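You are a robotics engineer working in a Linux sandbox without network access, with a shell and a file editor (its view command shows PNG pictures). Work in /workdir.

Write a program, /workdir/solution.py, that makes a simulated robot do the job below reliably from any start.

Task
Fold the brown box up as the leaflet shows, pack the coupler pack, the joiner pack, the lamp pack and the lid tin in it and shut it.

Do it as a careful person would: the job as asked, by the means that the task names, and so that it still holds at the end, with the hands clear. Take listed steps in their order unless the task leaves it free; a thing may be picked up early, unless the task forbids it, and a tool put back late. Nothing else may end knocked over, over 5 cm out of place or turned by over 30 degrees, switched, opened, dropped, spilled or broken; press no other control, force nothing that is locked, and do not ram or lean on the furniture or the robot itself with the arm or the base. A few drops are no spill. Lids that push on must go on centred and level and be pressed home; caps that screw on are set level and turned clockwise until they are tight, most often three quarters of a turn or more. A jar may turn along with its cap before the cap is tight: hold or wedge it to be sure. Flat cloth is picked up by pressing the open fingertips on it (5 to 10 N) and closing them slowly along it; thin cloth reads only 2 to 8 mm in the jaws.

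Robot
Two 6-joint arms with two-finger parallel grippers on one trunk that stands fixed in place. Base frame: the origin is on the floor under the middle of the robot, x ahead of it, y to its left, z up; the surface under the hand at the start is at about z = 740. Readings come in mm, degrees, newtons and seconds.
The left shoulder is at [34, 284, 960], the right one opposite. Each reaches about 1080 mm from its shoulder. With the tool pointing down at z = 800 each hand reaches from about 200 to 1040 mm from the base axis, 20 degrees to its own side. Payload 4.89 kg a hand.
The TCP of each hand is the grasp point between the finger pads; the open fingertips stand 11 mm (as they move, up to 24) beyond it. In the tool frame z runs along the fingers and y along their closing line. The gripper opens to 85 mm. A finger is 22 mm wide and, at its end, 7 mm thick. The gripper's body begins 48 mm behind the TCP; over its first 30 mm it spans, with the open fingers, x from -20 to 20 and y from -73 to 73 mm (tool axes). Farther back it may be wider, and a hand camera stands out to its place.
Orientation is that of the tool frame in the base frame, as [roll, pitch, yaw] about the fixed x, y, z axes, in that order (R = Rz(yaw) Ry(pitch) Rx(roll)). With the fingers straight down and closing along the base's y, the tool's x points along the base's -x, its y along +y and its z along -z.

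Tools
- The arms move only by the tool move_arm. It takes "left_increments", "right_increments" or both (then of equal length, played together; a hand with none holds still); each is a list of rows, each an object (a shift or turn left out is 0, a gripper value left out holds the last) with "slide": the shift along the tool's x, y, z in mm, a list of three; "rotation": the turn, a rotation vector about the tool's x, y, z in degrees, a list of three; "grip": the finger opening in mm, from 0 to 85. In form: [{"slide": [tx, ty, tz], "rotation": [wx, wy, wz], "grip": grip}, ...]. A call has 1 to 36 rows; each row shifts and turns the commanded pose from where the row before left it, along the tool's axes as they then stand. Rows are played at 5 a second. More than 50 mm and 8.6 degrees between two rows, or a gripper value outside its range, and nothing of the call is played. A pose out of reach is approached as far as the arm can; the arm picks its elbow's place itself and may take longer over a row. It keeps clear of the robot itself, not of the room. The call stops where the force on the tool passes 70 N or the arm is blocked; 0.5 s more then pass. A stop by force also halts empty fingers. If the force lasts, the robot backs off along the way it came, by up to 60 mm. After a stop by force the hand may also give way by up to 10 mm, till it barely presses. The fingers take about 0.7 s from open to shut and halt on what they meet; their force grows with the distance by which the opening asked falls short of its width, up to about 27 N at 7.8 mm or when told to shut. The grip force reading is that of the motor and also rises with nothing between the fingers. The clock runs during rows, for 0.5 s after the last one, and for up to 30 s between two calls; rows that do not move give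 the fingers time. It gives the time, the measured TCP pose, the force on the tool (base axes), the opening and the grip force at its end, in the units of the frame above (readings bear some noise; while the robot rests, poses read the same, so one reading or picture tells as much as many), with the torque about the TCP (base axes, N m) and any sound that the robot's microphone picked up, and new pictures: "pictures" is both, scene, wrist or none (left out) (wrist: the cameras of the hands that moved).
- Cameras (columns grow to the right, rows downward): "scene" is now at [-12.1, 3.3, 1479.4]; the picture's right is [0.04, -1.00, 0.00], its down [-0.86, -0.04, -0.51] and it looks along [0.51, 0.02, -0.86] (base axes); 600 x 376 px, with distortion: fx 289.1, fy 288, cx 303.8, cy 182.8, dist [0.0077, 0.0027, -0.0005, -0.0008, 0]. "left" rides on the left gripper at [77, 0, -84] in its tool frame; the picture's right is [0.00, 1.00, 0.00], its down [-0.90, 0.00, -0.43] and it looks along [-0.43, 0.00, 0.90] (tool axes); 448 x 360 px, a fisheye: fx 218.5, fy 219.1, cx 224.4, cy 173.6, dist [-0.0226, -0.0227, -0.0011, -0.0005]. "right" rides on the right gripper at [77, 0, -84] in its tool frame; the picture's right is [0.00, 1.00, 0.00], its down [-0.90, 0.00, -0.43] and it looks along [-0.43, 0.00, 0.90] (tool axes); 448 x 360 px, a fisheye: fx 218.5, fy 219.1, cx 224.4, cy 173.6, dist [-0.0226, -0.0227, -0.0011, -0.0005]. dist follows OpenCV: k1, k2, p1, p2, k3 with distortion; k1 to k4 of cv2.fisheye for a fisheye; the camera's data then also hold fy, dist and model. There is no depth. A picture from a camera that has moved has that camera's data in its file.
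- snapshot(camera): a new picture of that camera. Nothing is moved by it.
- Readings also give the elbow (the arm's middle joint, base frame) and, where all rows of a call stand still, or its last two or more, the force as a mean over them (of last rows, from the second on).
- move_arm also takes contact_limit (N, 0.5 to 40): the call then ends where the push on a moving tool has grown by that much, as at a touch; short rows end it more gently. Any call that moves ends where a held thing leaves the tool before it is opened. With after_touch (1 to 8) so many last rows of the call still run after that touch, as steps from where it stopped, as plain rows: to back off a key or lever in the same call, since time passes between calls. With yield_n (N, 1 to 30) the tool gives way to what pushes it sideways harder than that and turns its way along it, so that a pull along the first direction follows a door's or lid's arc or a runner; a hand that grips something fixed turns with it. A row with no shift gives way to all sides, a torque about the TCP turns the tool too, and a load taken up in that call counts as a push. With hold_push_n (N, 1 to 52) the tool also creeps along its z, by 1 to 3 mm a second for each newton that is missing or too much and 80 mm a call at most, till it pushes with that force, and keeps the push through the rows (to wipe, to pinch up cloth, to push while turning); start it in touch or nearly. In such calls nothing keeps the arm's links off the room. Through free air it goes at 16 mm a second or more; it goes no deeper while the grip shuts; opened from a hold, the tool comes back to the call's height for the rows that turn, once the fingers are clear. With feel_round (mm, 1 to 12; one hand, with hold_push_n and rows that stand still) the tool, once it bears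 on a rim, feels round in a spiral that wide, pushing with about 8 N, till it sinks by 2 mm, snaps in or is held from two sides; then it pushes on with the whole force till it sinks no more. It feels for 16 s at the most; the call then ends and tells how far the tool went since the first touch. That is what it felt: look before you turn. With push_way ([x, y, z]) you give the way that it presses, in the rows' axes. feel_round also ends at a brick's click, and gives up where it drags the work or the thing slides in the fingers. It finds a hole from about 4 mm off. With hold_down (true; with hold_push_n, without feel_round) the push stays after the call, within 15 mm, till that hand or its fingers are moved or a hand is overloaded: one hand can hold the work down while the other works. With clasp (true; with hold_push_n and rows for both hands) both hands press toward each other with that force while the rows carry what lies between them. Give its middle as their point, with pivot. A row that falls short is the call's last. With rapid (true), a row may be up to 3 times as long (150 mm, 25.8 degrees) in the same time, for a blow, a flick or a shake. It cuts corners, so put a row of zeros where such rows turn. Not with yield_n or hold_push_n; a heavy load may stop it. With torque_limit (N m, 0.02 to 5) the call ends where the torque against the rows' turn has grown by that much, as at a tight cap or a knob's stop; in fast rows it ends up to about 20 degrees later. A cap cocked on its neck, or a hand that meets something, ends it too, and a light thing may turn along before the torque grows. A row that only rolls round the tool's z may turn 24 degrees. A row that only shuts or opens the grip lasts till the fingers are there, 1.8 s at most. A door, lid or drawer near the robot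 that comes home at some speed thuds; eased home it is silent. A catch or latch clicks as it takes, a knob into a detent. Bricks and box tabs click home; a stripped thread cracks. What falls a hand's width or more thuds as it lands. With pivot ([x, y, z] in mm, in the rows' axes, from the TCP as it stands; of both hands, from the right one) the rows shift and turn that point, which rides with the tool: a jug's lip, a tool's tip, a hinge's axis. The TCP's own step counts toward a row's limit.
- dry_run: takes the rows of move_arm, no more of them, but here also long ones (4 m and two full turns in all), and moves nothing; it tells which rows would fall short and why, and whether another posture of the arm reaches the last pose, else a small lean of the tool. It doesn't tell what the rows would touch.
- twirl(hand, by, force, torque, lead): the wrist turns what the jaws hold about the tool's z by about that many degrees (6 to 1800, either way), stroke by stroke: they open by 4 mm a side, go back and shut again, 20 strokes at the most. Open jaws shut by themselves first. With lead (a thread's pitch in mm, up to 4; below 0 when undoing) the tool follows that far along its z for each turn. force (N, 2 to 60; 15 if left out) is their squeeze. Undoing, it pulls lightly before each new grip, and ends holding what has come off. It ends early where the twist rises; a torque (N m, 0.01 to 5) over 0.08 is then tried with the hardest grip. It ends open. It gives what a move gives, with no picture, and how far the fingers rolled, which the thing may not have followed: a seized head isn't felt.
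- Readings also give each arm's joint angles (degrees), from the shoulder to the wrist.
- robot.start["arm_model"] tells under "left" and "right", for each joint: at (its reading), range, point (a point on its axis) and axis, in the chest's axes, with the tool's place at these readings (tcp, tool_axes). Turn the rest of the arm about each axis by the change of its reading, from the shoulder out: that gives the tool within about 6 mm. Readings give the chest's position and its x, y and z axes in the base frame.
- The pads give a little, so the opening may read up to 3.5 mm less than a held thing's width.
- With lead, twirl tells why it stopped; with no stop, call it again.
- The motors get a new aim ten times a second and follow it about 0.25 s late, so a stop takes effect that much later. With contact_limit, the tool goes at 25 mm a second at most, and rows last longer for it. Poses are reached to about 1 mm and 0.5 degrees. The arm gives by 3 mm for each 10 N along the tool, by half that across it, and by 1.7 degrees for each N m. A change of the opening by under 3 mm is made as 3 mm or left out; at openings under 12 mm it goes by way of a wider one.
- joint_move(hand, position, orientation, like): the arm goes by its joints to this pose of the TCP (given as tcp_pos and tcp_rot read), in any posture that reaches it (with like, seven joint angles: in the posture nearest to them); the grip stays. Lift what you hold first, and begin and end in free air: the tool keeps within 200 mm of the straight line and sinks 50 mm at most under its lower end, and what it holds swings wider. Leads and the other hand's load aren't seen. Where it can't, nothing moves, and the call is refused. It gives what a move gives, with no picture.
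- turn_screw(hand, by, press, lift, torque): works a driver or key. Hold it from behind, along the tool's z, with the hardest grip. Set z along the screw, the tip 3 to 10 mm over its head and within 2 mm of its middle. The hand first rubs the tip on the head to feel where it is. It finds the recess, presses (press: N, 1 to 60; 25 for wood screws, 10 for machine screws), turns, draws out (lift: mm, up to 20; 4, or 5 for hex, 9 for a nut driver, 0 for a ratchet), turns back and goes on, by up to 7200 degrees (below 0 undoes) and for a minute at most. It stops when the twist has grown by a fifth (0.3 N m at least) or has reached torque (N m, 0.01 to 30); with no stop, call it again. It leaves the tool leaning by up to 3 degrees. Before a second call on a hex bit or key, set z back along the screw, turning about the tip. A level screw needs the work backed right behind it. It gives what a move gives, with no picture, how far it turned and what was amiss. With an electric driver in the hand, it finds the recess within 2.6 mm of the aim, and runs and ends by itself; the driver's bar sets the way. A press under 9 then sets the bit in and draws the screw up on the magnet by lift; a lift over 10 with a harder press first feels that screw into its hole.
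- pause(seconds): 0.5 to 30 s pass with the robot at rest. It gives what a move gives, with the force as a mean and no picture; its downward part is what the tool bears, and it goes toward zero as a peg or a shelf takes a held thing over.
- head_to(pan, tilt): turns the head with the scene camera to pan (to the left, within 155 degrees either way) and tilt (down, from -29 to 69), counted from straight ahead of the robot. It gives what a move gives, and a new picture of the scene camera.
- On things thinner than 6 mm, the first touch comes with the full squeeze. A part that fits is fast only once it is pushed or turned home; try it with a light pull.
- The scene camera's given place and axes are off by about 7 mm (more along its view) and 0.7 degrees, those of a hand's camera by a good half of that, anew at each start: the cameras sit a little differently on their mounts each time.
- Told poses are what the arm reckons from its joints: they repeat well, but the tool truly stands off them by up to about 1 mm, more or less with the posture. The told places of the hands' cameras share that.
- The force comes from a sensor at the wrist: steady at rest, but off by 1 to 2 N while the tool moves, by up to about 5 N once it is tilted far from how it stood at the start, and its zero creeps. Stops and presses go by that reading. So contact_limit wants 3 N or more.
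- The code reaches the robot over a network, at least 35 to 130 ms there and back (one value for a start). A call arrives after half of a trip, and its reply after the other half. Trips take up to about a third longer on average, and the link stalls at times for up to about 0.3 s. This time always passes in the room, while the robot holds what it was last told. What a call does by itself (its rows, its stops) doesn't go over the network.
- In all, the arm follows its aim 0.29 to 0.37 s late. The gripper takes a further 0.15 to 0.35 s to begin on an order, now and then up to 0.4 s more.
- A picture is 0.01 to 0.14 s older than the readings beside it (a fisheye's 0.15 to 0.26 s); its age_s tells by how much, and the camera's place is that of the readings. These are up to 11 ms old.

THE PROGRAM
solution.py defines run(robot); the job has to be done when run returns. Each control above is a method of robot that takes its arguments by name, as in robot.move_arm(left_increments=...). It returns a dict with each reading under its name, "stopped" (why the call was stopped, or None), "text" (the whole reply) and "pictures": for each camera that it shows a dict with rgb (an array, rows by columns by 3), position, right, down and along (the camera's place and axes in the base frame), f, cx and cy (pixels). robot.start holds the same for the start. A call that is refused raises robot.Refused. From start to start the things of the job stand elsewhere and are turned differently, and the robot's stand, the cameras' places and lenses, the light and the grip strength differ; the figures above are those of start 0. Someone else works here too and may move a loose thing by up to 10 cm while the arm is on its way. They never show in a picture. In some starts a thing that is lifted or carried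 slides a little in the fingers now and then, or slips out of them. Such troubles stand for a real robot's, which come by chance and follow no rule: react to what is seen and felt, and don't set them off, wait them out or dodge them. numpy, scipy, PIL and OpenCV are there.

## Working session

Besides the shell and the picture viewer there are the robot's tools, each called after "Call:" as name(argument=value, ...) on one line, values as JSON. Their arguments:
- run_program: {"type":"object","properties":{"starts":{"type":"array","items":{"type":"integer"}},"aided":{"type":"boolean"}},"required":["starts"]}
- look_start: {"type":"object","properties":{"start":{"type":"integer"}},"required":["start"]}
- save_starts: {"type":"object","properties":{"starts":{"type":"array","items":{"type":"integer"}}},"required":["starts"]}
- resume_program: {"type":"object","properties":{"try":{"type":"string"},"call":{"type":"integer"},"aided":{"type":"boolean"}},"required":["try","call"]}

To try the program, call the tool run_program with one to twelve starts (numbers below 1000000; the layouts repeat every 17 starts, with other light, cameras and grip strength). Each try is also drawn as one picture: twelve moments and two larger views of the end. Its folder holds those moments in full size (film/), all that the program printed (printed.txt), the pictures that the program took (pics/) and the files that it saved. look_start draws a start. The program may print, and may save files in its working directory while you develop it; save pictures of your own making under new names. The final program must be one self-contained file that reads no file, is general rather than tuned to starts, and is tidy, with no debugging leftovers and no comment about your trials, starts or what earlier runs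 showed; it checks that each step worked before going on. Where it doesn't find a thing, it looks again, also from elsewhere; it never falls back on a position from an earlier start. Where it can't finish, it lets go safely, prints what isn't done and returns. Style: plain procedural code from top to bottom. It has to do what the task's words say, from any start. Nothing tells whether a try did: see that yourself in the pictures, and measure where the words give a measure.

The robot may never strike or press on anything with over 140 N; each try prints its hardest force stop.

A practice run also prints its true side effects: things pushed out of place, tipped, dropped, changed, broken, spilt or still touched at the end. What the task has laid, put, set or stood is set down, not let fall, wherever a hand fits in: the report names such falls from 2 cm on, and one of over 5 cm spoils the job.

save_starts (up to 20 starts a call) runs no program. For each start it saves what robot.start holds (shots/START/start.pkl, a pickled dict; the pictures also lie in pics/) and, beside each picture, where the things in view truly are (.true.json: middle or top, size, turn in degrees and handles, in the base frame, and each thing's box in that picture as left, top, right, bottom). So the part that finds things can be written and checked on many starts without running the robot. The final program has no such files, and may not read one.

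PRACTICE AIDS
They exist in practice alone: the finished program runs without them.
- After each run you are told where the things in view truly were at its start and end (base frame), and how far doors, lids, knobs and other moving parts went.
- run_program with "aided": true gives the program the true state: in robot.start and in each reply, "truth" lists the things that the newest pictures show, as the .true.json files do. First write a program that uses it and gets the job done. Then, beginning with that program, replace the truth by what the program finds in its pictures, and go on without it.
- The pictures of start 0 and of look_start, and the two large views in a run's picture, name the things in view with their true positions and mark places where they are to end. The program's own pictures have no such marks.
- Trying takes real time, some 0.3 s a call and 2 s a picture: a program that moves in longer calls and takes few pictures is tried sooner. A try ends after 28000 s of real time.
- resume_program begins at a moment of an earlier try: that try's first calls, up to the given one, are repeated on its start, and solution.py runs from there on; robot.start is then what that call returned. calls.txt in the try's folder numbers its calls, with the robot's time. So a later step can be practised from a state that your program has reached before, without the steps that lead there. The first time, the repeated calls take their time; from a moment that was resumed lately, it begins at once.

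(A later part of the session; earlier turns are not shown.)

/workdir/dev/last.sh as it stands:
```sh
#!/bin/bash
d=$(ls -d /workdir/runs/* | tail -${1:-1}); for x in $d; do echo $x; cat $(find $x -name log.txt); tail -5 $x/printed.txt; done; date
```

```bash
cd /workdir; dev/last.sh 3 | cut -c1-150
```

```text
/workdir/runs/043_start0
box [433. -70.   4.]
[42] hold | r [  1.  -45.3   5.2] F[-4.6  0.  25.6] w22 
   find [0. 0. 0.] True
[52] catch 0 1 edge off -0.2 | l [  0.4 147.3   0.3] F[ 1.7 11.2  4.7] w50 
[55] lifted | l [  0.2 106.9  46.1] F[1.  3.9 7.6] w50 
[78] overfolded 4.5 | l [ 0.5 79.7 25.1] F[1.2 4.6 3.5] w50 
     side LS=81 box [ 1.  -0.1] 0.0
[91] hold | l [ 0.1 44.7  5.1] F[-2.9  2.7 24.6] w21 
   find [ 1. -1.  0.] True
[103] catch 0 2 edge off -0.6 | r [   0.5 -146.9    0.6] F[  0.5 -12.4   3.4] w50 
[106] lifted | r [   0.6 -106.8   44.1] F[ 0.3 -2.3  1.9] w50 
[129] overfolded 5.2 | r [  0.6 -79.4  25.3] F[ 0.9 -3.8  3.1] w50 
     side LS=81 RS=81 box [0.1 1. ] 0.0
[144] ear | r [-29.7 -65.4  10.7] F[-0.4  1.2  1.3] w0 
[157] ear | r [ 29.3 -65.4  11.6] F[0.4 1.5 0.9] w0 
     trued LS=81 RBE=88 RFE=89 RS=82 box [0. 0.] 0.0
[177] hold | r [  0.3 -44.6   5.3] F[-3.8  3.3 27.1] w21 
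   find [1. 0. 0.] True
[191] ear | l [-29.3  65.   11.6] F[-0.2 -1.   0.9] w0 
[204] ear | l [29.6 65.7 11.9] F[ 0.7 -0.5  0.8] w0 
     trued LBE=88 LFE=88 LS=81 RBE=88 RFE=89 RS=81 box [0. 0.] 0.0
[225] hold | r [ 20.2 -11.4   6.6] F[-5.9  0.6 28. ] w22 
   find [0. 0. 0.] True
[237] catch 0 1 edge off 1.3 | l [-164.3    0.3    0.2] F[-10.   -0.1   4.3] w36 
[240] lifted | l [-125.2   -0.1   43.9] F[-3.8 -1.   2.9] w36 
[253] overfolded 3.4 | l [-90.5  -0.5  16.7] F[0.  0.4 4.4] w37 
     inner IW=5 LBE=88 LFE=88 LS=81 RBE=88 RFE=89 RS=81 WT=81 box [ 4.  -0.3] 0.0
[266] catch 0 5 edge off -8.5 | l [-112.8   -0.3    0.3] F[-8.9 -0.8  4.8] w36 
[269] lifted | l [-69.1  -0.   49.7] F[-2.5  0.3  2.6] w36 
     front FW=38 IW=4 LBE=88 LFE=88 LS=81 RBE=88 RFE=89 RS=82 WT=79 box [ 4.  -0.3] 0.0
[278] straddle | l [-70.5  15.2  32.5] F[ 0.7 -0.5  0.1] w75 
[280] scooped | l [-40.2  14.8  59.3] F[-3.3  0.   1.2] w63 
     scooped FW=78 IW=4 LBE=88 LFE=94 LS=81 RBE=88 RFE=93 RS=82 WT=76 box [ 4.  -0.3] 0.0
[282] (-62, 35, 42, 40) | l [-48.3  14.7  49.4] F[-0.7 -0.6  0.6] w41 
[283] (-62, 35, 33, 38) | l [-46.3  15.   45.8] F[-1.3 -0.9  0. ] w38 
[285] (-62, 35, 19, 33) | l [-46.8  15.   41.2] F[-0.8 -0.8  0.4] w33 STOP stopped in row 2 (left hand): the held thing left the tool; the commanded p
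[286] (-61.5, 34, 3, 26) | l [-46.7  14.9  38.7] F[-1.4  1.6  8.9] w30 
[288] (-61.3, 27, 0, 21) | l [-47.3  14.5  31.8] F[ 2.  -0.4  2. ] w21 STOP stopped in row 2 (left hand): the held thing left the tool; the commanded 
[290] (-61, 22, 0, 16) | l [-49.1  14.1  27.3] F[ 2.8 -0.7  0.3] w17 STOP stopped in row 3 (left hand): the held thing left the tool; the commanded po
[291] (-61, 19, 0, 12) | l [-49.3  14.1  27. ] F[11.5  3.2 17.1] w17 
[293] (-61, 17, 0, 8) | l [-49.6  14.1  27.3] F[15.4  4.2 21.6] w17 
[294] (-60, 16, 0, 3) | l [-49.8  14.1  27.3] F[18.5  0.7 23.3] w17 
[294] (-59.5, 14.5, 0, 0) | l [-50.   14.   27.3] F[21.1  4.  24.3] w17 
NOT DONE roll
[294] fail | l [-50.   14.   27.3] F[21.1  4.  24.3] w17 | r [ 22.4 -12.    6.6] F[-0.8 -0.  27.8] w21 
     fail FW=89 IW=60 LBE=88 LFE=90 LS=91 RBE=88 RFE=90 RS=91 WT=98 box [ 3.  -0.2] 0.0
Not done: roll
/workdir/runs/043_start1
box [ 463.  -20. -152.]
[44] hold | r [-0.9 44.6  5.2] F[ 6.6 -1.9 24.6] w21 
   find [0. 0. 0.] True
[55] catch 0 1 edge off -0.0 | l [  -0.6 -147.5    0.3] F[  0.4 -10.6   8.1] w50 
[58] lifted | l [  -0.9 -107.9   45.5] F[ 0.2 -3.9  6.5] w50 
[81] overfolded 5.0 | l [ -1.  -80.   25.3] F[-0.6 -4.5  2.5] w50 
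     side RS=81 box [-0.9  0.5] 0.0
[96] hold | l [  0.9 -44.2   5.5] F[ 5.  -4.2 26.5] w13 
   find [2. 0. 0.] True
[108] catch 0 2 edge off -0.5 | r [  0.2 147.    0.5] F[1.2 9.5 2.7] w50 
[111] lifted | r [  0.5 106.5  44.2] F[1.  2.3 2.4] w50 
[133] overfolded 4.6 | r [ 0.5 79.7 25.4] F[1.1 3.  3. ] w50 
     side LS=81 RS=81 box [-0.5 -0.9] 0.0
[148] ear | r [-29.5  65.4  11.7] F[ 0.1 -0.9  0.3] w0 
[161] ear | r [29.5 65.2 11.6] F[ 1.2 -1.6  1.1] w0 
     trued LBE=88 LFE=89 LS=81 RS=81 box [-0.5 -0.9] 0.0
[182] hold | r [ 0.  44.3  5.4] F[ 4.7 -3.5 25.8] w21 
   find [0. 1. 0.] True
[197] ear | l [-29.7 -65.3  11.7] F[-0.7  0.4  0.7] w0 
[210] ear | l [ 29.9 -64.7  12. ] F[0.2 0.7 0.6] w0 
     trued LBE=88 LFE=89 LS=81 RBE=88 RFE=88 RS=81 box [-0.9  0.5] 0.0
[231] hold | r [20.1 12.1  6.4] F[ 6.3 -1.5 26.4] w21 
   find [1. 0. 0.] True
[243] catch 0 1 edge off 1.7 | l [-164.7   -0.1    0.1] F[-10.8  -1.2   1.1] w36 
[247] lifted | l [-126.3    0.7   47.4] F[-5.2 -0.9  8.5] w37 
[260] overfolded 4.4 | l [-90.9   0.3  16.5] F[-0.6  0.1  4.7] w36 
     inner IW=8 LBE=88 LFE=89 LS=81 RBE=88 RFE=88 RS=81 WT=81 box [0. 0.] 0.0
[272] catch 0 3 edge off -4.2 | l [-117.1   -0.2    0.4] F[-8.2  0.7  2.2] w36 
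[275] lifted | l [-73.   -0.1  50.4] F[-3.1 -0.3  2.5] w36 
     front FW=36 IW=6 LBE=88 LFE=89 LS=81 RBE=88 RFE=88 RS=81 WT=82 box [-0.9  0.5] 0.0
[283] straddle | l [-70.4 -14.5  32.5] F[-0.   0.8  0.4] w74 
[286] scooped | l [-40.3 -14.9  58.8] F[-4.3  0.5 -0.3] w63 
     scooped FW=84 IW=6 LBE=88 LFE=101 LS=81 RBE=88 RFE=100 RS=81 WT=72 box [-0.9  0.5] 0.0
[287] (-62, 35, 42, 40) | l [-48.  -14.3  49.8] F[-2.5  0.8  2. ] w40 
[289] (-62, 35, 33, 38) | l [-47.4 -14.4  45.7] F[-1.7  1.8  2. ] w38 
[291] (-62, 35, 19, 33) | l [-47.9 -14.7  41.4] F[-1.8 -0.6  2.8] w34 
[292] (-61.5, 34, 3, 26) | l [-48.9 -14.6  37.2] F[-0.3  0.3  4.9] w27 
[294] (-61.3, 27, 0, 21) | l [-50.8 -14.2  31.2] F[-0.6 -0.7  9.9] w22 
[297] (-61, 22, 0, 16) | l [-51.9 -14.2  22.7] F[-1.7 -1.3  0.5] w19 STOP stopped in row 2 (left hand): the held thing left the tool; the commanded po
[298] (-61, 19, 0, 12) | l [-52.4 -14.2  22.7] F[6.2 2.  7. ] w19 
[299] (-61, 17, 0, 8) | l [-52.6 -14.2  22.6] F[12.2 -1.6 13.1] w18 
[300] (-60, 16, 0, 3) | l [-52.9 -14.2  22.6] F[15.8 -0.4 15.5] w18 
[300] (-59.5, 14.5, 0, 0) | l [-53.1 -14.2  22.7] F[18.8 -2.6 21.6] w18 
     pinched FW=89 IW=61 LBE=88 LFE=90 LS=92 RBE=88 RFE=90 RS=92 WT=97 box [-0.9  0.5] 0.0
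NOT DONE roll
[300] fail | l [-53.1 -14.2  22.7] F[18.8 -2.6 21.6] w18 | r [19.4 11.5  6.1] F[ 1.3 -1.8 27.5] w21 
     fail FW=89 IW=61 LBE=88 LFE=90 LS=92 RBE=88 RFE=90 RS=92 WT=97 box [-0.9  0.5] 0.0
numpy/_core/fromnumeric.py:3860: RuntimeWarning: Mean o
  return _methods._mean(a, axis=axis, dtype=dtype,
numpy/_core/_methods.py:144: RuntimeWarning: invalid va
  ret = ret.dtype.type(ret / rcount)
Not done: roll
/workdir/runs/043_start2
box [372.  27.  20.]
[43] hold | l [ 0.2 45.1  5.3] F[-0.1  1.3 21.8] w16 
   find [0. 0. 0.] True
[54] catch 1 1 edge off 0.2 | r [   1.3 -147.7    0.5] F[ 0.7 -8.9  5.9] w50 
[57] lifted | r [   1.6 -107.7   45.6] F[-0.5 -3.2  7.2] w50 
[79] overfolded 5.8 | r [  2.3 -80.   25. ] F[ 0.7 -4.5  3.2] w50 
     side RS=81 box [0. 0.] -1.0
[94] hold | r [ -0.1 -44.6   5.4] F[-2.2  0.9 22.7] w13 
   find [0. 0. 0.] True
[104] catch 0 2 edge off 0.2 | l [  0.3 147.7   0.5] F[ 1.2 12.7  6.2] w51 
[108] lifted | l [  0.2 107.3  43.1] F[-0.6  3.1  1.4] w50 
[130] overfolded 3.6 | l [ 0.4 80.1 25.2] F[0.7 4.5 1.9] w50 
     side LS=81 RS=81 box [ 0.9 -0.3] 0.0
[144] ear | l [-28.9  65.7  12.2] F[-0.3 -1.2  0.8] w0 
[157] ear | l [29.7 65.  11.5] F[ 1.2 -1.   0.4] w0 
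     trued LBE=88 LFE=87 LS=81 RS=81 box [ 1.9 -0.7] 0.0
[175] hold | l [ 0.4 44.5  5.3] F[-0.6  2.8 25.6] w21 
   find [2. 0. 0.] True
[189] ear | r [-29.5 -64.9  11.3] F[-0.9  0.4  0.8] w0 
[202] ear | r [ 29.6 -65.4  12.1] F[-0.1  0.5  0.6] w0 
     trued LBE=88 LFE=87 LS=81 RBE=87 RFE=88 RS=82 box [0. 0.] 0.0
[222] hold | l [20.5 11.5  6.7] F[-3.5  2.6 26.1] w21 
   find [0. 0. 0.] True
[234] catch 1 1 edge off 1.7 | r [-164.7   -0.1    0.4] F[-11.9  -1.    8.7] w37 
[237] lifted | r [-125.8   -0.4   44. ] F[-4.4 -0.4  8.5] w37 
[250] overfolded 2.3 | r [-91.7  -0.2  15.6] F[-3.2  0.4  2.8] w36 
     inner IW=83 LBE=88 LFE=87 LS=81 RBE=87 RFE=88 RS=82 WT=8 box [ 2.8 -1. ] 0.0
[259] catch 0 1 edge off -1.1 | r [-120.2    0.1    0.2] F[-9.   2.3  4.1] w36 
[262] lifted | r [-77.   -0.1  49.4] F[-3.5  0.4  3. ] w36 
     front FW=37 IW=83 LBE=88 LFE=87 LS=81 RBE=87 RFE=88 RS=82 WT=8 box [ 2.8 -1. ] 0.0
[270] straddle | r [-70.5 -15.1  32.2] F[-0.7  0.5  0.2] w74 
[274] scooped | r [-39.5 -15.3  58.7] F[-4.   0.4  1.2] w62 
     scooped FW=81 IW=83 LBE=88 LFE=88 LS=81 RBE=87 RFE=88 RS=82 WT=8 box [ 2.8 -1. ] 0.0
[275] (-62, 35, 42, 40) | r [-48.6 -15.3  49.9] F[-2.7  1.   0.2] w41 
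[277] (-62, 35, 33, 38) | r [-47.  -15.   45.3] F[-2.7  0.4 -2.2] w37 
[278] (-62, 35, 19, 33) | r [-46.5 -14.8  41.3] F[-0.3  0.   2.3] w32 
[280] (-61.5, 34, 3, 26) | r [-48.1 -15.1  36.5] F[2.9 1.9 3.3] w26 
[282] (-61.3, 27, 0, 21) | r [-49.6 -14.8  29.3] F[3.9 1.3 3.9] w22 
[283] (-61, 22, 0, 16) | r [-49.8 -14.7  26.4] F[ 7.1 -0.4  8.5] w17 
[285] (-61, 19, 0, 12) | r [-51.1 -14.8  23.9] F[ 9.6 -1.5  9.5] w14 
[286] (-61, 17, 0, 8) | r [-52.7 -14.7  21.6] F[ 9.7 -1.   9.8] w11 
[288] (-60, 16, 0, 3) | r [-53.9 -14.6  20.8] F[13.4 -1.4  8. ] w9 
[288] (-59.5, 14.5, 0, 0) | r [-54.  -14.6  20.7] F[12.6 -2.5 12.4] w9 
     pinched FW=91 IW=121 LBE=88 LFE=90 LS=89 RBE=87 RFE=90 RS=89 WT=58 box [ 1.9 -0.7] 0.0
[294] press 54 clicks 0 | l [-54.2  65.3  55.1] F[ 0.9 -0.5  3.2] w0 | r [-57.1 -14.3  20.8] F[-0.1  0.7  0.9] w9 
[295] press 50 clicks 0 | l [-54.   65.4  54.8] F[-0.1 -0.3 13.9] w0 | r [-57.  -14.4  20.8] F[ 0.8 -0.2  1. ] w9 
[296] press 46 clicks 0 | l [-54.2  65.4  54.6] F[ 0.1  2.9 27.9] w0 | r [-57.1 -14.4  20.7] F[ 0.9  1.3 -0.1] w9 
[297] press 43 clicks 0 | l [-54.   65.5  54.4] F[-2.6  2.6 36.2] w0 | r [-57.  -14.4  20.7] F[ 1.3 -0.4  0.2] w9 
[298] press 40 clicks 0 | l [-54.1  65.3  54.2] F[-0.6  6.4 42.8] w0 | r [-57.2 -14.5  20.7] F[ 1.1  0.3 -0.2] w9 
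[299] press 37 clicks 0 | l [-53.9  65.   54.1] F[-1.   6.2 50.1] w0 | r [-57.3 -14.5  20.6] F[ 1.2 -0.7 -0.5] w9 
[300] press 34 clicks 0 | l [-53.7  65.1  53.5] F[-0.7  7.3 57.3] w0 | r [-57.3 -14.6  20.6] F[ 0.8 -1.4 -0.5] w9 
     pressed FW=90 IW=111 LBE=88 LFE=90 LS=89 RBE=87 RFE=90 RS=89 WT=69 box [-1.3 -0.6] 0.0
NOT DONE no clicks
[305] fail | l [-54.9  65.1  79.6] F[ 1.3 -0.3  0.2] w0 | r [-56.9 -14.5  69.7] F[-0.6  0.3 -0.8] w29 
     fail FW=86 IW=97 LBE=88 LFE=89 LS=88 RBE=87 RFE=89 RS=88 WT=42 box [-12.1  -4.1] 1.0
Not done: no clicks
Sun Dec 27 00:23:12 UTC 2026
```

```bash
cd /workdir && cat src/a_base.py && cat dev/build.sh dev/last.sh
```

```text
"""Fold the mailer box from its flat blank, pack four small things in it and shut it.

Lengths are in mm and angles in degrees. Most places are given in the box's own frame: its origin lies on the
table under the middle of the box's floor, u points toward the lid, v to the left of that and z up.
"""
import cv2
import numpy as np
from scipy import ndimage
from scipy.optimize import least_squares
from scipy.spatial.transform import Rotation

TABLE = 740.0
SAFE = 115.0                      # fingertips travel at this height over the table
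UP = np.array([0.0, 0.0, 1.0])
DOWN = np.diag([-1.0, 1.0, -1.0])
SHOULDER = {'left': np.array([34.0, 284.0]), 'right': np.array([34.0, -284.0])}
HANDS = ('left', 'right')

S = {}                            # what the program knows at the moment


# ---------------------------------------------------------------- geometry

def sind(a):
    return np.sin(np.radians(a))


def cosd(a):
    return np.cos(np.radians(a))


def wrap(a, span=360):
    return (a + span / 2) % span - span / 2


def unit(a):
    return np.array([cosd(a), sind(a), 0.0])


def bearing(d):
    return np.degrees(np.arctan2(d[1], d[0]))


def turn(rotvec):
    return Rotation.from_rotvec(np.radians(rotvec)).as_matrix()


def turn_of(R):
    return np.degrees(Rotation.from_matrix(R).as_rotvec())


def rz(a):
    return turn(UP * a)


def set_box(pose):
    """Take pose (x, y, heading) as the box's frame."""
    S['box'] = np.array(pose, float)
    S['origin'], S['axes'] = np.array([pose[0], pose[1], TABLE]), rz(pose[2])


def to_base(p):
    return S['origin'] + np.asarray(p, float) @ S['axes'].T


def to_box(p):
    return (np.asarray(p, float) - S['origin']) @ S['axes']


def tool(camera, toward=0, lean=0):
    """Fingers down, the hand's camera on the side `camera`, the hand's body leaning to the side `toward`."""
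    return turn(unit(toward + 90) * lean) @ rz(camera - 180) @ DOWN


def finger_reach(opening):
    """How far the fingertips stand beyond the TCP."""
    return float(np.interp(opening, [0, 20, 40, 60, 75, 85], [23.9, 23.9, 22.3, 18.8, 14.6, 11.0]))


def other(hand):
    return 'left' if hand == 'right' else 'right'


# ---------------------------------------------------------------- arms

def note(reply):
    S['reply'] = reply
    S['clicks'] += sum(line.count('click') for line in reply['text'].splitlines() if 'heard' in line)
    return reply


def pose(hand):
    R = Rotation.from_euler('xyz', S['reply'][hand + '_tcp_rot'], degrees=True).as_matrix()
    return np.array(S['reply'][hand + '_tcp_pos'], float), R


def width(hand):
    return S['reply'][hand + '_width']


def tip(hand):
    p, R = pose(hand)
    return to_box(p + R[:, 2] * finger_reach(width(hand)))


def force(hand):
    return np.array(S['reply'][hand + '_contact_force']) @ S['axes']


def aim_from_reading(hand):
    """Reckon the pose that the arm is aiming at from where it stands and how far it gives under its load."""
    p, R = pose(hand)
    load = np.array(S['reply'][hand + '_contact_force'])
    if np.linalg.norm(load) > 2.5:
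        p = p - R @ (np.array([0.15, 0.15, 0.3]) * (load @ R))
    S['aim'][hand] = (p, R)


def wrist_and_lean(hand, p, R):
    """Split an orientation into the camera's bearing, counted so that the wrist never has to pass its stop, and a lean."""
    axis = np.cross(UP, -R[:, 2])
    lean = axis * np.degrees(np.arccos(np.clip(-R[2, 2], -1, 1))) / max(np.linalg.norm(axis), 1e-9)
    stop = bearing((p - 250 * R[:, 2])[:2] - SHOULDER[hand])
    return stop + (bearing((turn(-lean) @ R)[:, 0]) - stop) % 360, lean


def wrist_room(hand, place, R):
    """How many degrees the wrist has left before its stop, in a pose given in the box's frame."""
    p, R = to_base(place), S['axes'] @ R
    stop = bearing((p - 250 * R[:, 2])[:2] - SHOULDER[hand])
    return abs(wrap(wrist_and_lean(hand, p, R)[0] - stop))


def facing(hand, place, camera, toward=0, lean=0):
    """The orientation asked for, or the same with the camera on the far side where the wrist can't take it."""
    R = tool(camera, toward, lean)
    return R if wrist_room(hand, place, R) > 25 else tool(camera + 180, toward, lean)


def rows_along(hand, path, step):
    """Rows for move_arm along a path of (fingertip place, orientation, opening) in the box's frame."""
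    p0, R0 = S['aim'][hand]
    rows = []
    for place, R, opening in path:
        R1 = S['axes'] @ R
        p1 = to_base(place) - R1[:, 2] * finger_reach(opening)
        (a0, lean0), (a1, lean1) = wrist_and_lean(hand, p0, R0), wrist_and_lean(hand, p1, R1)
        swing = np.hypot(a1 - a0, np.linalg.norm(lean1 - lean0))
        n = int(max(1, np.ceil(np.linalg.norm(p1 - p0) / step), np.ceil(swing / 7.5)))
        shift, opening0 = (p1 - p0) / n, S['opening'][hand]
        for k in np.arange(1, n + 1) / n:
            Rk = turn(lean0 + k * (lean1 - lean0)) @ rz(a0 + k * (a1 - a0) - 180) @ DOWN
            rows.append({'slide': (shift @ R0).tolist(), 'rotation': turn_of(R0.T @ Rk).tolist(),
                         'grip': float(opening0 + k * (opening - opening0))})
            R0 = Rk
        p0, S['opening'][hand] = p1, opening
    return rows


def follow_rows(hand, rows):
    """Keep track of the arm's aim through rows that it has played; in free air, readings correct the reckoning."""
    p, R = S['aim'][hand]
    for row in rows:
        p, R = p + R @ row.get('slide', [0, 0, 0]), R @ turn(row.get('rotation', [0, 0, 0]))
    if np.linalg.norm(force(hand)) < 1.8 and tip(hand)[2] > 6 or tip(hand)[2] > SAFE - 10 and np.linalg.norm(force(hand)) < 5:
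        at, turned = pose(hand)
        off, askew = at - p, turn_of(R.T @ turned)
        p = p + off * (1 if np.linalg.norm(off) > 1.6 else 0.3)
        R = R @ turn(askew * (1 if np.linalg.norm(askew) > 0.7 else 0.3))
    S['aim'][hand] = (p, R)


def play(rows, **options):
    """Play rows for one or both hands. Returns why the robot stopped, or None."""
    count = max(len(r) for r in rows.values())
    for first in range(0, count, 36):
        part = {hand: (r + [{}] * (count - len(r)))[first:first + 36] for hand, r in rows.items()}
        reply = note(S['robot'].move_arm(**{hand + '_increments': r for hand, r in part.items()}, **options))
        if reply['stopped']:
            for hand in HANDS:
                aim_from_reading(hand)
            return reply['stopped']
        for hand, r in part.items():
            follow_rows(hand, r)
    return None


def move(hand, path, step=10, **options):
    return play({hand: rows_along(hand, path, step)}, **options)


def wait(seconds):
    note(S['robot'].pause(seconds=seconds))


def aimed(hand):
    """The fingertip place and orientation that the arm is aiming at, in the box's frame."""
    p, R = S['aim'][hand]
    return to_box(p + R[:, 2] * finger_reach(S['opening'][hand])), S['axes'].T @ R


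def rise(hand, height=SAFE):
    place, R = aimed(hand)
    if place[2] < height - 1:
        for _ in range(3):
            if not move(hand, [((place[0], place[1], height), R, S['opening'][hand])], 25):
                break


def travel(hand, place, R, opening):
    """Go up, across and down to a place in free air, and make sure of getting there."""
    place = np.array(place, float)
    rise(hand, S['clear'])
    for _ in range(3):
        path = [((place[0], place[1], max(place[2], S['clear'])), R, opening), (place, R, opening)]
        move(hand, path[1:] if place[2] >= S['clear'] else path, 35)
        if np.linalg.norm(tip(hand) - place) < 4:
            return
    raise RuntimeError(f'the {hand} hand could not reach its place')


def park(*hands):
    """Take hands out of the way, each to its own side."""
    for hand in hands:
        rise(hand, S['clear'])
    rows = {}
    for hand in hands:
        side = 1 if hand == 'left' else -1
        place = to_box([np.clip(S['box'][0] - 40, 380, 480), S['box'][1] + 290 * side, TABLE + 170])
        rows[hand] = rows_along(hand, [(place, tool(125 * side - S['box'][2]), S['opening'][hand])], 35)
    play(rows)


def bear_down(hand, newtons):
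    """Press straight down, and keep pressing while the other hand works."""
    R = S['aim'][hand][1]
    play({hand: [{}] * 4}, hold_push_n=newtons, hold_down=True, push_way=(-R[2]).tolist())
    aim_from_reading(hand)
    S['aim'][hand] = (S['aim'][hand][0], R)
#!/bin/bash
cd /workdir/src; cat "$@" > ../solution.py; python3 -m py_compile ../solution.py && python3 -m pyflakes ../solution.py 2>/dev/null
#!/bin/bash
d=$(ls -d /workdir/runs/* | tail -${1:-1}); for x in $d; do echo $x; cat $(find $x -name log.txt); tail -5 $x/printed.txt; done; date
```

```bash
cd /workdir && cat src/c_fold.py
```

```text
# ---------------------------------------------------------------- folding

def hold_flat(hand, u, v, R, newtons):
    """Pin a flat part of the card to the table."""
    travel(hand, (u, v, 70), R, 20)
    move(hand, [((u, v, 10), R, 20)], 12)
    bear_down(hand, newtons)
    say('hold', hand)


def catch_edge(hand, edge, out, R, opening, preload, standoff):
    """Set the fingertips on the table beside an edge and press their sides against it.

    Returns the place aimed at and the place where the edge was felt."""
    n = unit(out)
    p = np.array([edge[0], edge[1], 0.0]) + standoff * n
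    travel(hand, p + UP * 50, R, opening)
    move(hand, [(p + UP * 4, R, opening)])
    free = force(hand)
    p = p - UP * 0.5
    for j in range(5):
        move(hand, [(p, R, opening)])
        if (force(hand) - free)[2] > 1.5:
            break
        p = p - UP * 0.8
    p = p - (standoff - 10) * n
    for i in range(8):
        move(hand, [(p, R, opening)])
        push = (force(hand) - free) @ n
        if push > preload - 1.5:
            break
        p = p - n * min(3, (preload - push) / 3)
    say(f'catch {j} {i} edge off {(tip(hand) - 11 * n - [edge[0], edge[1], 0]) @ n:.1f}', hand)
    return p, tip(hand) - 11 * n


def lift_panel(hand, hinge, out, length, R, opening, preload, end=80, standoff=16):
    """Break a flat panel's crease by carrying its edge up on the sides of the fingers. Returns where the hinge was felt."""
    n = unit(out)
    p, edge = catch_edge(hand, np.array([hinge[0], hinge[1], 0.0]) + n * length, out, R, opening, preload, standoff)
    arc = [p - n * length * (1 - cosd(a)) + UP * length * sind(a) for a in np.linspace(0, end, int(end / 6) + 1)[1:]]
    move(hand, [(q, R, opening) for q in arc], 20)
    say('lifted', hand)
    move(hand, [(arc[-1] + 8 * n + 8 * UP, R, opening), (p + 10 * n + UP * (length + 5), R, opening)], 15)
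    return edge - n * length


def overfold(hand, hinge, out, length, R, opening, start, end, dwell, overlap=12, height=0.0):
    """Push a raised panel well past upright and hold it there, so that it springs back to about upright.

    Returns the force with which it pushed back."""
    n, foot = unit(out), np.array([hinge[0], hinge[1], height])

    def at(a):
        if a <= 90:
            return foot + n * (length * cosd(a) + 1.5 * sind(a) + 11) + UP * (length * sind(a) - overlap)
        r = length - overlap
        return foot + n * (r * cosd(a) + 1.5 * sind(a) + 11) + UP * (1.5 + r * sind(a) - 1.5 * cosd(a))

    behind = foot + n * (length + 16)
    move(hand, [(behind + UP * (length + 5), R, opening), (behind + UP * max(2, length * sind(start) - overlap), R, opening)])
    free = force(hand)
    move(hand, [(at(a), R, opening) for a in np.linspace(start, end, int((end - start) / 8) + 2)], 15)
    wait(dwell)
    push = (force(hand) - free) @ (n * sind(end) - UP * cosd(end))
    say(f'overfolded {push:.1f}', hand)
    back = [at(a) for a in np.linspace(end, 0.4 * end, 8)[1:]]
    move(hand, [(q, R, opening) for q in back + [back[-1] + 8 * n + 40 * UP]], 15)
    return push


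def hold_for_side(s):
    """The hand from the far side pins the floor, so that the other is free to work on side s."""
    park(S['hand'][s])
    hold_flat(S['hand'][-s], 0, -45 * s, facing(S['hand'][-s], (0, -45 * s, 0), -90 * s, -90 * s, 15), 27)
    find_box(S['hand'][s])


def fold_side(s):
    hand = S['hand'][s]
    R = facing(hand, (0, 130 * s, 0), 90 * s)
    hinge = lift_panel(hand, (0, 91.5 * s), 90 * s, 45, R, 50, 11)
    overfold(hand, hinge, 90 * s, 45, R, 50, 38, 138, 15)
    S['angles']['side', s] = 81
    dbg('side')


def fold_ear(s, e, end=157):
    """Sweep the ear at the front (e = -1) or back (e = 1) end of side s inward."""
    hand = S['hand'][s]
    camera = bearing(facing(hand, (0, 100 * s, 0), 90 * s)[:, 0])

    def at(a, gap=0):
        along, n = np.array([cosd(a), -sind(a)]), np.array([sind(a), cosd(a)])
        c = np.array([55.7, 93.5]) + 35 * along + n * (1.5 + 11 * abs(n[1]) + 10 * abs(n[0]) + gap)
        return np.array([e * c[0], s * c[1], 12.0]), tool(camera, bearing([e * n[0], s * n[1]]), 9 * cosd(a) + 9), 0

    p, R, _ = at(0, 14)
    travel(hand, p + UP * 58, R, 0)
    move(hand, [(p, R, 0)] + [at(a) for a in np.linspace(0, end, 17)], 15)
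    wait(3)
    say('ear', hand)
    p, R, _ = at(end - 30)
    move(hand, [at(end - 15), (p, R, 0), (p + UP * 58, R, 0)], 20)
    S['angles']['ear', s, e] = 88


def true_up_side(s):
    """Folding the ears drags the side outward; push it upright again."""
    hand = S['hand'][s]
    R = facing(hand, (0, 130 * s, 0), 90 * s)
    travel(hand, (0, 125 * s, 70), R, 30)
    move(hand, [((0, 125 * s, 33), R, 30), ((0, 111 * s, 33), R, 30)], 15)
    move(hand, [((0, 102.5 * s, 33), R, 30)], 5)
    move(hand, [((0, 120 * s, 35), R, 30), ((0, 125 * s, 70), R, 30)], 15)
    dbg('trued')


def crease_front():
    """Fold the inner wall over, then raise the front wall as far as it stays by itself."""
    m = S['mirror']
    hand, holder = S['hand'][-m], S['hand'][m]
    park(hand)
    hold_flat(holder, 20, 12 * m, facing(holder, (20, 12 * m, 0), 45 * m, 45 * m, 22), 28)
    find_box(hand)
    R = facing(hand, (-140, 0, 0), 180)
    hinge = lift_panel(hand, (-108, 0), 180, 44, R, 36, 12)
    overfold(hand, (hinge[0] + 0.9, 0), 180, 42, R, 36, 30, 165, 5, height=4)
    dbg('inner')
    lift_panel(hand, (-59.3, 0), 180, 51, R, 36, 9)
    S['angles'].update({'front': 38, 'top': 10, 'inner': 82})
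    dbg('front')


def roll_front():
    """Take the front wall and the inner wall between the jaws, and pinch them together over the ears."""
    m = S['mirror']
    hand, v = S['hand'][-m], -15 * m
    camera = bearing(facing(hand, (-60, v, 0), -90 * m, 180, 30)[:, 0])

    def at(u, z, lean, opening):
        """The pose with the outer fingertip at (u, z)."""
        return np.array([u + opening / 2 * cosd(lean), v, z + opening / 2 * sind(lean)]), tool(camera, 180, lean), opening

    def scoop(a, lean, opening):
        r, depth = (36, 0) if 90 - a <= lean else (53, 17)
        return at(-59.3 - r * cosd(a) - 1.5 * sind(a) + depth * sind(lean),
                  1.5 + r * sind(a) - 1.5 * cosd(a) - depth * cosd(lean), lean, opening)

    p, R, opening = at(-103, 14, 30, 74)
    travel(hand, p - R[:, 2] * 60, R, opening)
    move(hand, [(p, R, opening)], 15)
    say('straddle', hand)
    move(hand, [scoop(a, np.interp(a, [35, 80], [30, 42]), np.interp(a, [35, 80], [74, 62])) for a in range(35, 90, 6)])
    say('scooped', hand); dbg('scooped', hand)
    for stage in [(-62, 35, 42, 40), (-62, 35, 33, 38), (-62, 35, 19, 33), (-61.5, 34, 3, 26), (-61.3, 27, 0, 21),
                  (-61, 22, 0, 16), (-61, 19, 0, 12), (-61, 17, 0, 8), (-60, 16, 0, 3), (-59.5, 14.5, 0, 0)]:
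        move(hand, [at(*stage)], 4)
        say(f'{stage}', hand)
        if np.linalg.norm(force(hand)) > 32:
            return False
    dbg('pinched', hand)
    return width(hand) < 14


def press_tabs_home():
    """While one hand pinches the front wall, the other presses on its top till the tabs click into the floor."""
    m = S['mirror']
    pincher, hand = S['hand'][-m], S['hand'][m]
    u, v = tip(pincher)[0] - 0.5, 65 * m
    R = facing(hand, (u, v, 50), 90 * m, 90 * m, 25)
    place, held = aimed(hand)
    move(hand, [((place[0], place[1], 90), held, 20)], 20)
    move(hand, [((20, 80 * m, 90), R, 0), ((u, v, 80), R, 0), ((u, v, 60), R, 0)], 20)
    free = force(hand)
    for z in (54, 50, 46, 43, 40, 37, 34):
        move(hand, [((u, v, z), R, 0)], 2)
        say(f'press {z} clicks {S["clicks"]}', hand, pincher)
        if S['clicks'] >= 2 or (force(hand) - free)[2] > 50:
            break
    move(hand, [((u, v, 80), R, 0)])
    dbg('pressed', pincher)


def let_go_of_front():
    hand = S['hand'][-S['mirror']]
    place, R = tip(hand), aimed(hand)[1]
    move(hand, [(place, R, 28)])
    move(hand, [((place[0], place[1], 70), R, 28)])


def fold_flap():
    """The flap is left a little short of upright: its springback against the inner wall is what keeps the lid shut."""
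    m = S['mirror']
    hand, holder = S['hand'][m], S['hand'][-m]
    park(hand)
    hold_flat(holder, 120, 0, facing(holder, (120, 0, 0), 180, 180, 25), 32)
    find_box(hand)
    R = facing(hand, (240, 0, 0), 180)
    hinge = lift_panel(hand, (212.4, 0), 0, 36.2, R, 36, 14)
    overfold(hand, hinge, 0, 36.2, R, 36, 38, 140, 10, overlap=9)
    S['angles']['flap'] = 81
    dbg('flap')


def fold_wing(s):
    hand, holder = S['hand'][s], S['hand'][-s]
    park(hand)
    hold_flat(holder, 160, -35 * s, facing(holder, (160, -35 * s, 0), -90 * s, -90 * s, 15), 30)
    find_box(hand)
    R = facing(hand, (172, 120 * s, 0), 90 * s)
    hinge = lift_panel(hand, (172, 87.5 * s), 90 * s, 35.5, R, 14, 11)
    overfold(hand, hinge, 90 * s, 36, R, 14, 38, 168, 3, overlap=9)
    S['angles']['wing', s] = 94
    dbg('wing')


def hold_front_wall():
    """Press on top of the front wall. The fingers' inner side just covers the wall, as a guide for the flap."""
    m = S['mirror']
    hand = S['hand'][-m]
    R = facing(hand, (-60, -35 * m, 50), 180, -90 * m, 20)
    travel(hand, (-60, -35 * m, 75), R, 0)
    move(hand, [((-60, -35 * m, 56), R, 0)])
    bear_down(hand, 20)
    say('wall hold', hand)


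def behind_lid(back, lid, r, lean, camera, v, opening, sideways=0.0):
    """The pose in which the fingers' sides bear on the lid's outside, r from its hinge, with the back wall and lid so folded."""
    t = back + lid
    along, n = np.array([cosd(t), sind(t)]), np.array([sind(t), -cosd(t)])
    p = np.array([59.3 + 45 * cosd(back), 1.5 + 45 * sind(back)]) + r * along + 1.5 * n
    if t < 90 - lean:
        p = p + (108 - r) * (along - [sind(lean), cosd(lean)])
    p = p + 11 * np.array([cosd(lean), -sind(lean)])
    return np.array([p[0], v, p[1]]), turn([-sideways, 0, 0]) @ tool(camera, 0, lean), opening


def raise_back_wall():
    m = S['mirror']
    hand, v = S['hand'][m], -20 * m
    park(hand)
    hold_front_wall()
    find_box(hand)
    R = facing(hand, (200, v, 0), 180)
    camera = bearing(R[:, 0])
    lift_panel(hand, (59.3, v), 0, 154.6, R, 36, 7, end=62, standoff=26)
    dbg('back lifted')
    p, R, _ = behind_lid(15, 0, 92, 25, camera, v, 36)
    move(hand, [((235, v, 140), R, 36), ((235, v, p[2] + 25), R, 36), (p + [15, 0, 0], R, 36)], 25)
    move(hand, [behind_lid(b, 0, 92, 25, camera, v, 36) for b in range(15, 91, 5)], 20)
    wait(8)
    say('back up', hand)
    move(hand, [behind_lid(b, 0, 92, 25, camera, v, 36) for b in range(85, 29, -5)], 20)
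    S['angles'].update({'back': 42, 'lid': 5})
    S['clear'] = 165
    dbg('back up')


def shut_lid():
    m = S['mirror']
    hand, guide, v = S['hand'][m], S['hand'][-m], 30 * m
    park(hand)
    hold_front_wall()
    find_box(hand)
    camera = bearing(facing(hand, (100, v, 100), 180)[:, 0])

    def at(back, lid, r, lean):
        return behind_lid(back, lid, r, lean, camera, v, 0, m * np.interp(lid, [0, 30], [0, 12]))

    p, R, _ = at(25, 0, 92, 25)
    travel(hand, p + [25, 0, 30], R, 0)
    move(hand, [(p + [10, 0, 0], R, 0)] + [at(b, 0, 92, 25) for b in range(25, 80, 10)] + [at(90, 0, 84, 25)], 15)
    move(hand, [at(90, lid, 84, 20) for lid in (10, 20, 30, 38, 45)])
    free = force(hand)
    for lid, lean in [(50, 20), (54, 19), (58, 17), (63, 14), (69, 10), (75, 10)]:
        move(hand, [at(90, lid, 84, lean)], 4)
        say(f'lid {lid}', hand, guide); dbg('', hand)
        if np.linalg.norm(force(hand) - free) > 14:
            return False
    place, R = tip(guide), aimed(guide)[1]
    move(guide, [(place + [-2, 0, 3], R, 0), (place + [-30, -10 * m, 12], R, 0)])
    move(hand, [at(90, lid, 84, lean) for lid, lean in [(80, 7), (84, 4), (87, 2), (90, 0)]], 4)
    place, R = aimed(hand)
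    free = force(hand)
    for z in (44, 40, 37, 35, 33):
        move(hand, [((place[0], place[1], z), R, 0)], 3)
        say(f'press {z}', hand)
        if (force(hand) - free)[2] > 21:
            break
    wait(15)
    dbg('pressed', hand)
    move(hand, [((place[0], place[1], 50), R, 0)], 2)
    move(hand, [((place[0], place[1], 70), R, 0)], 5)
    return True
```

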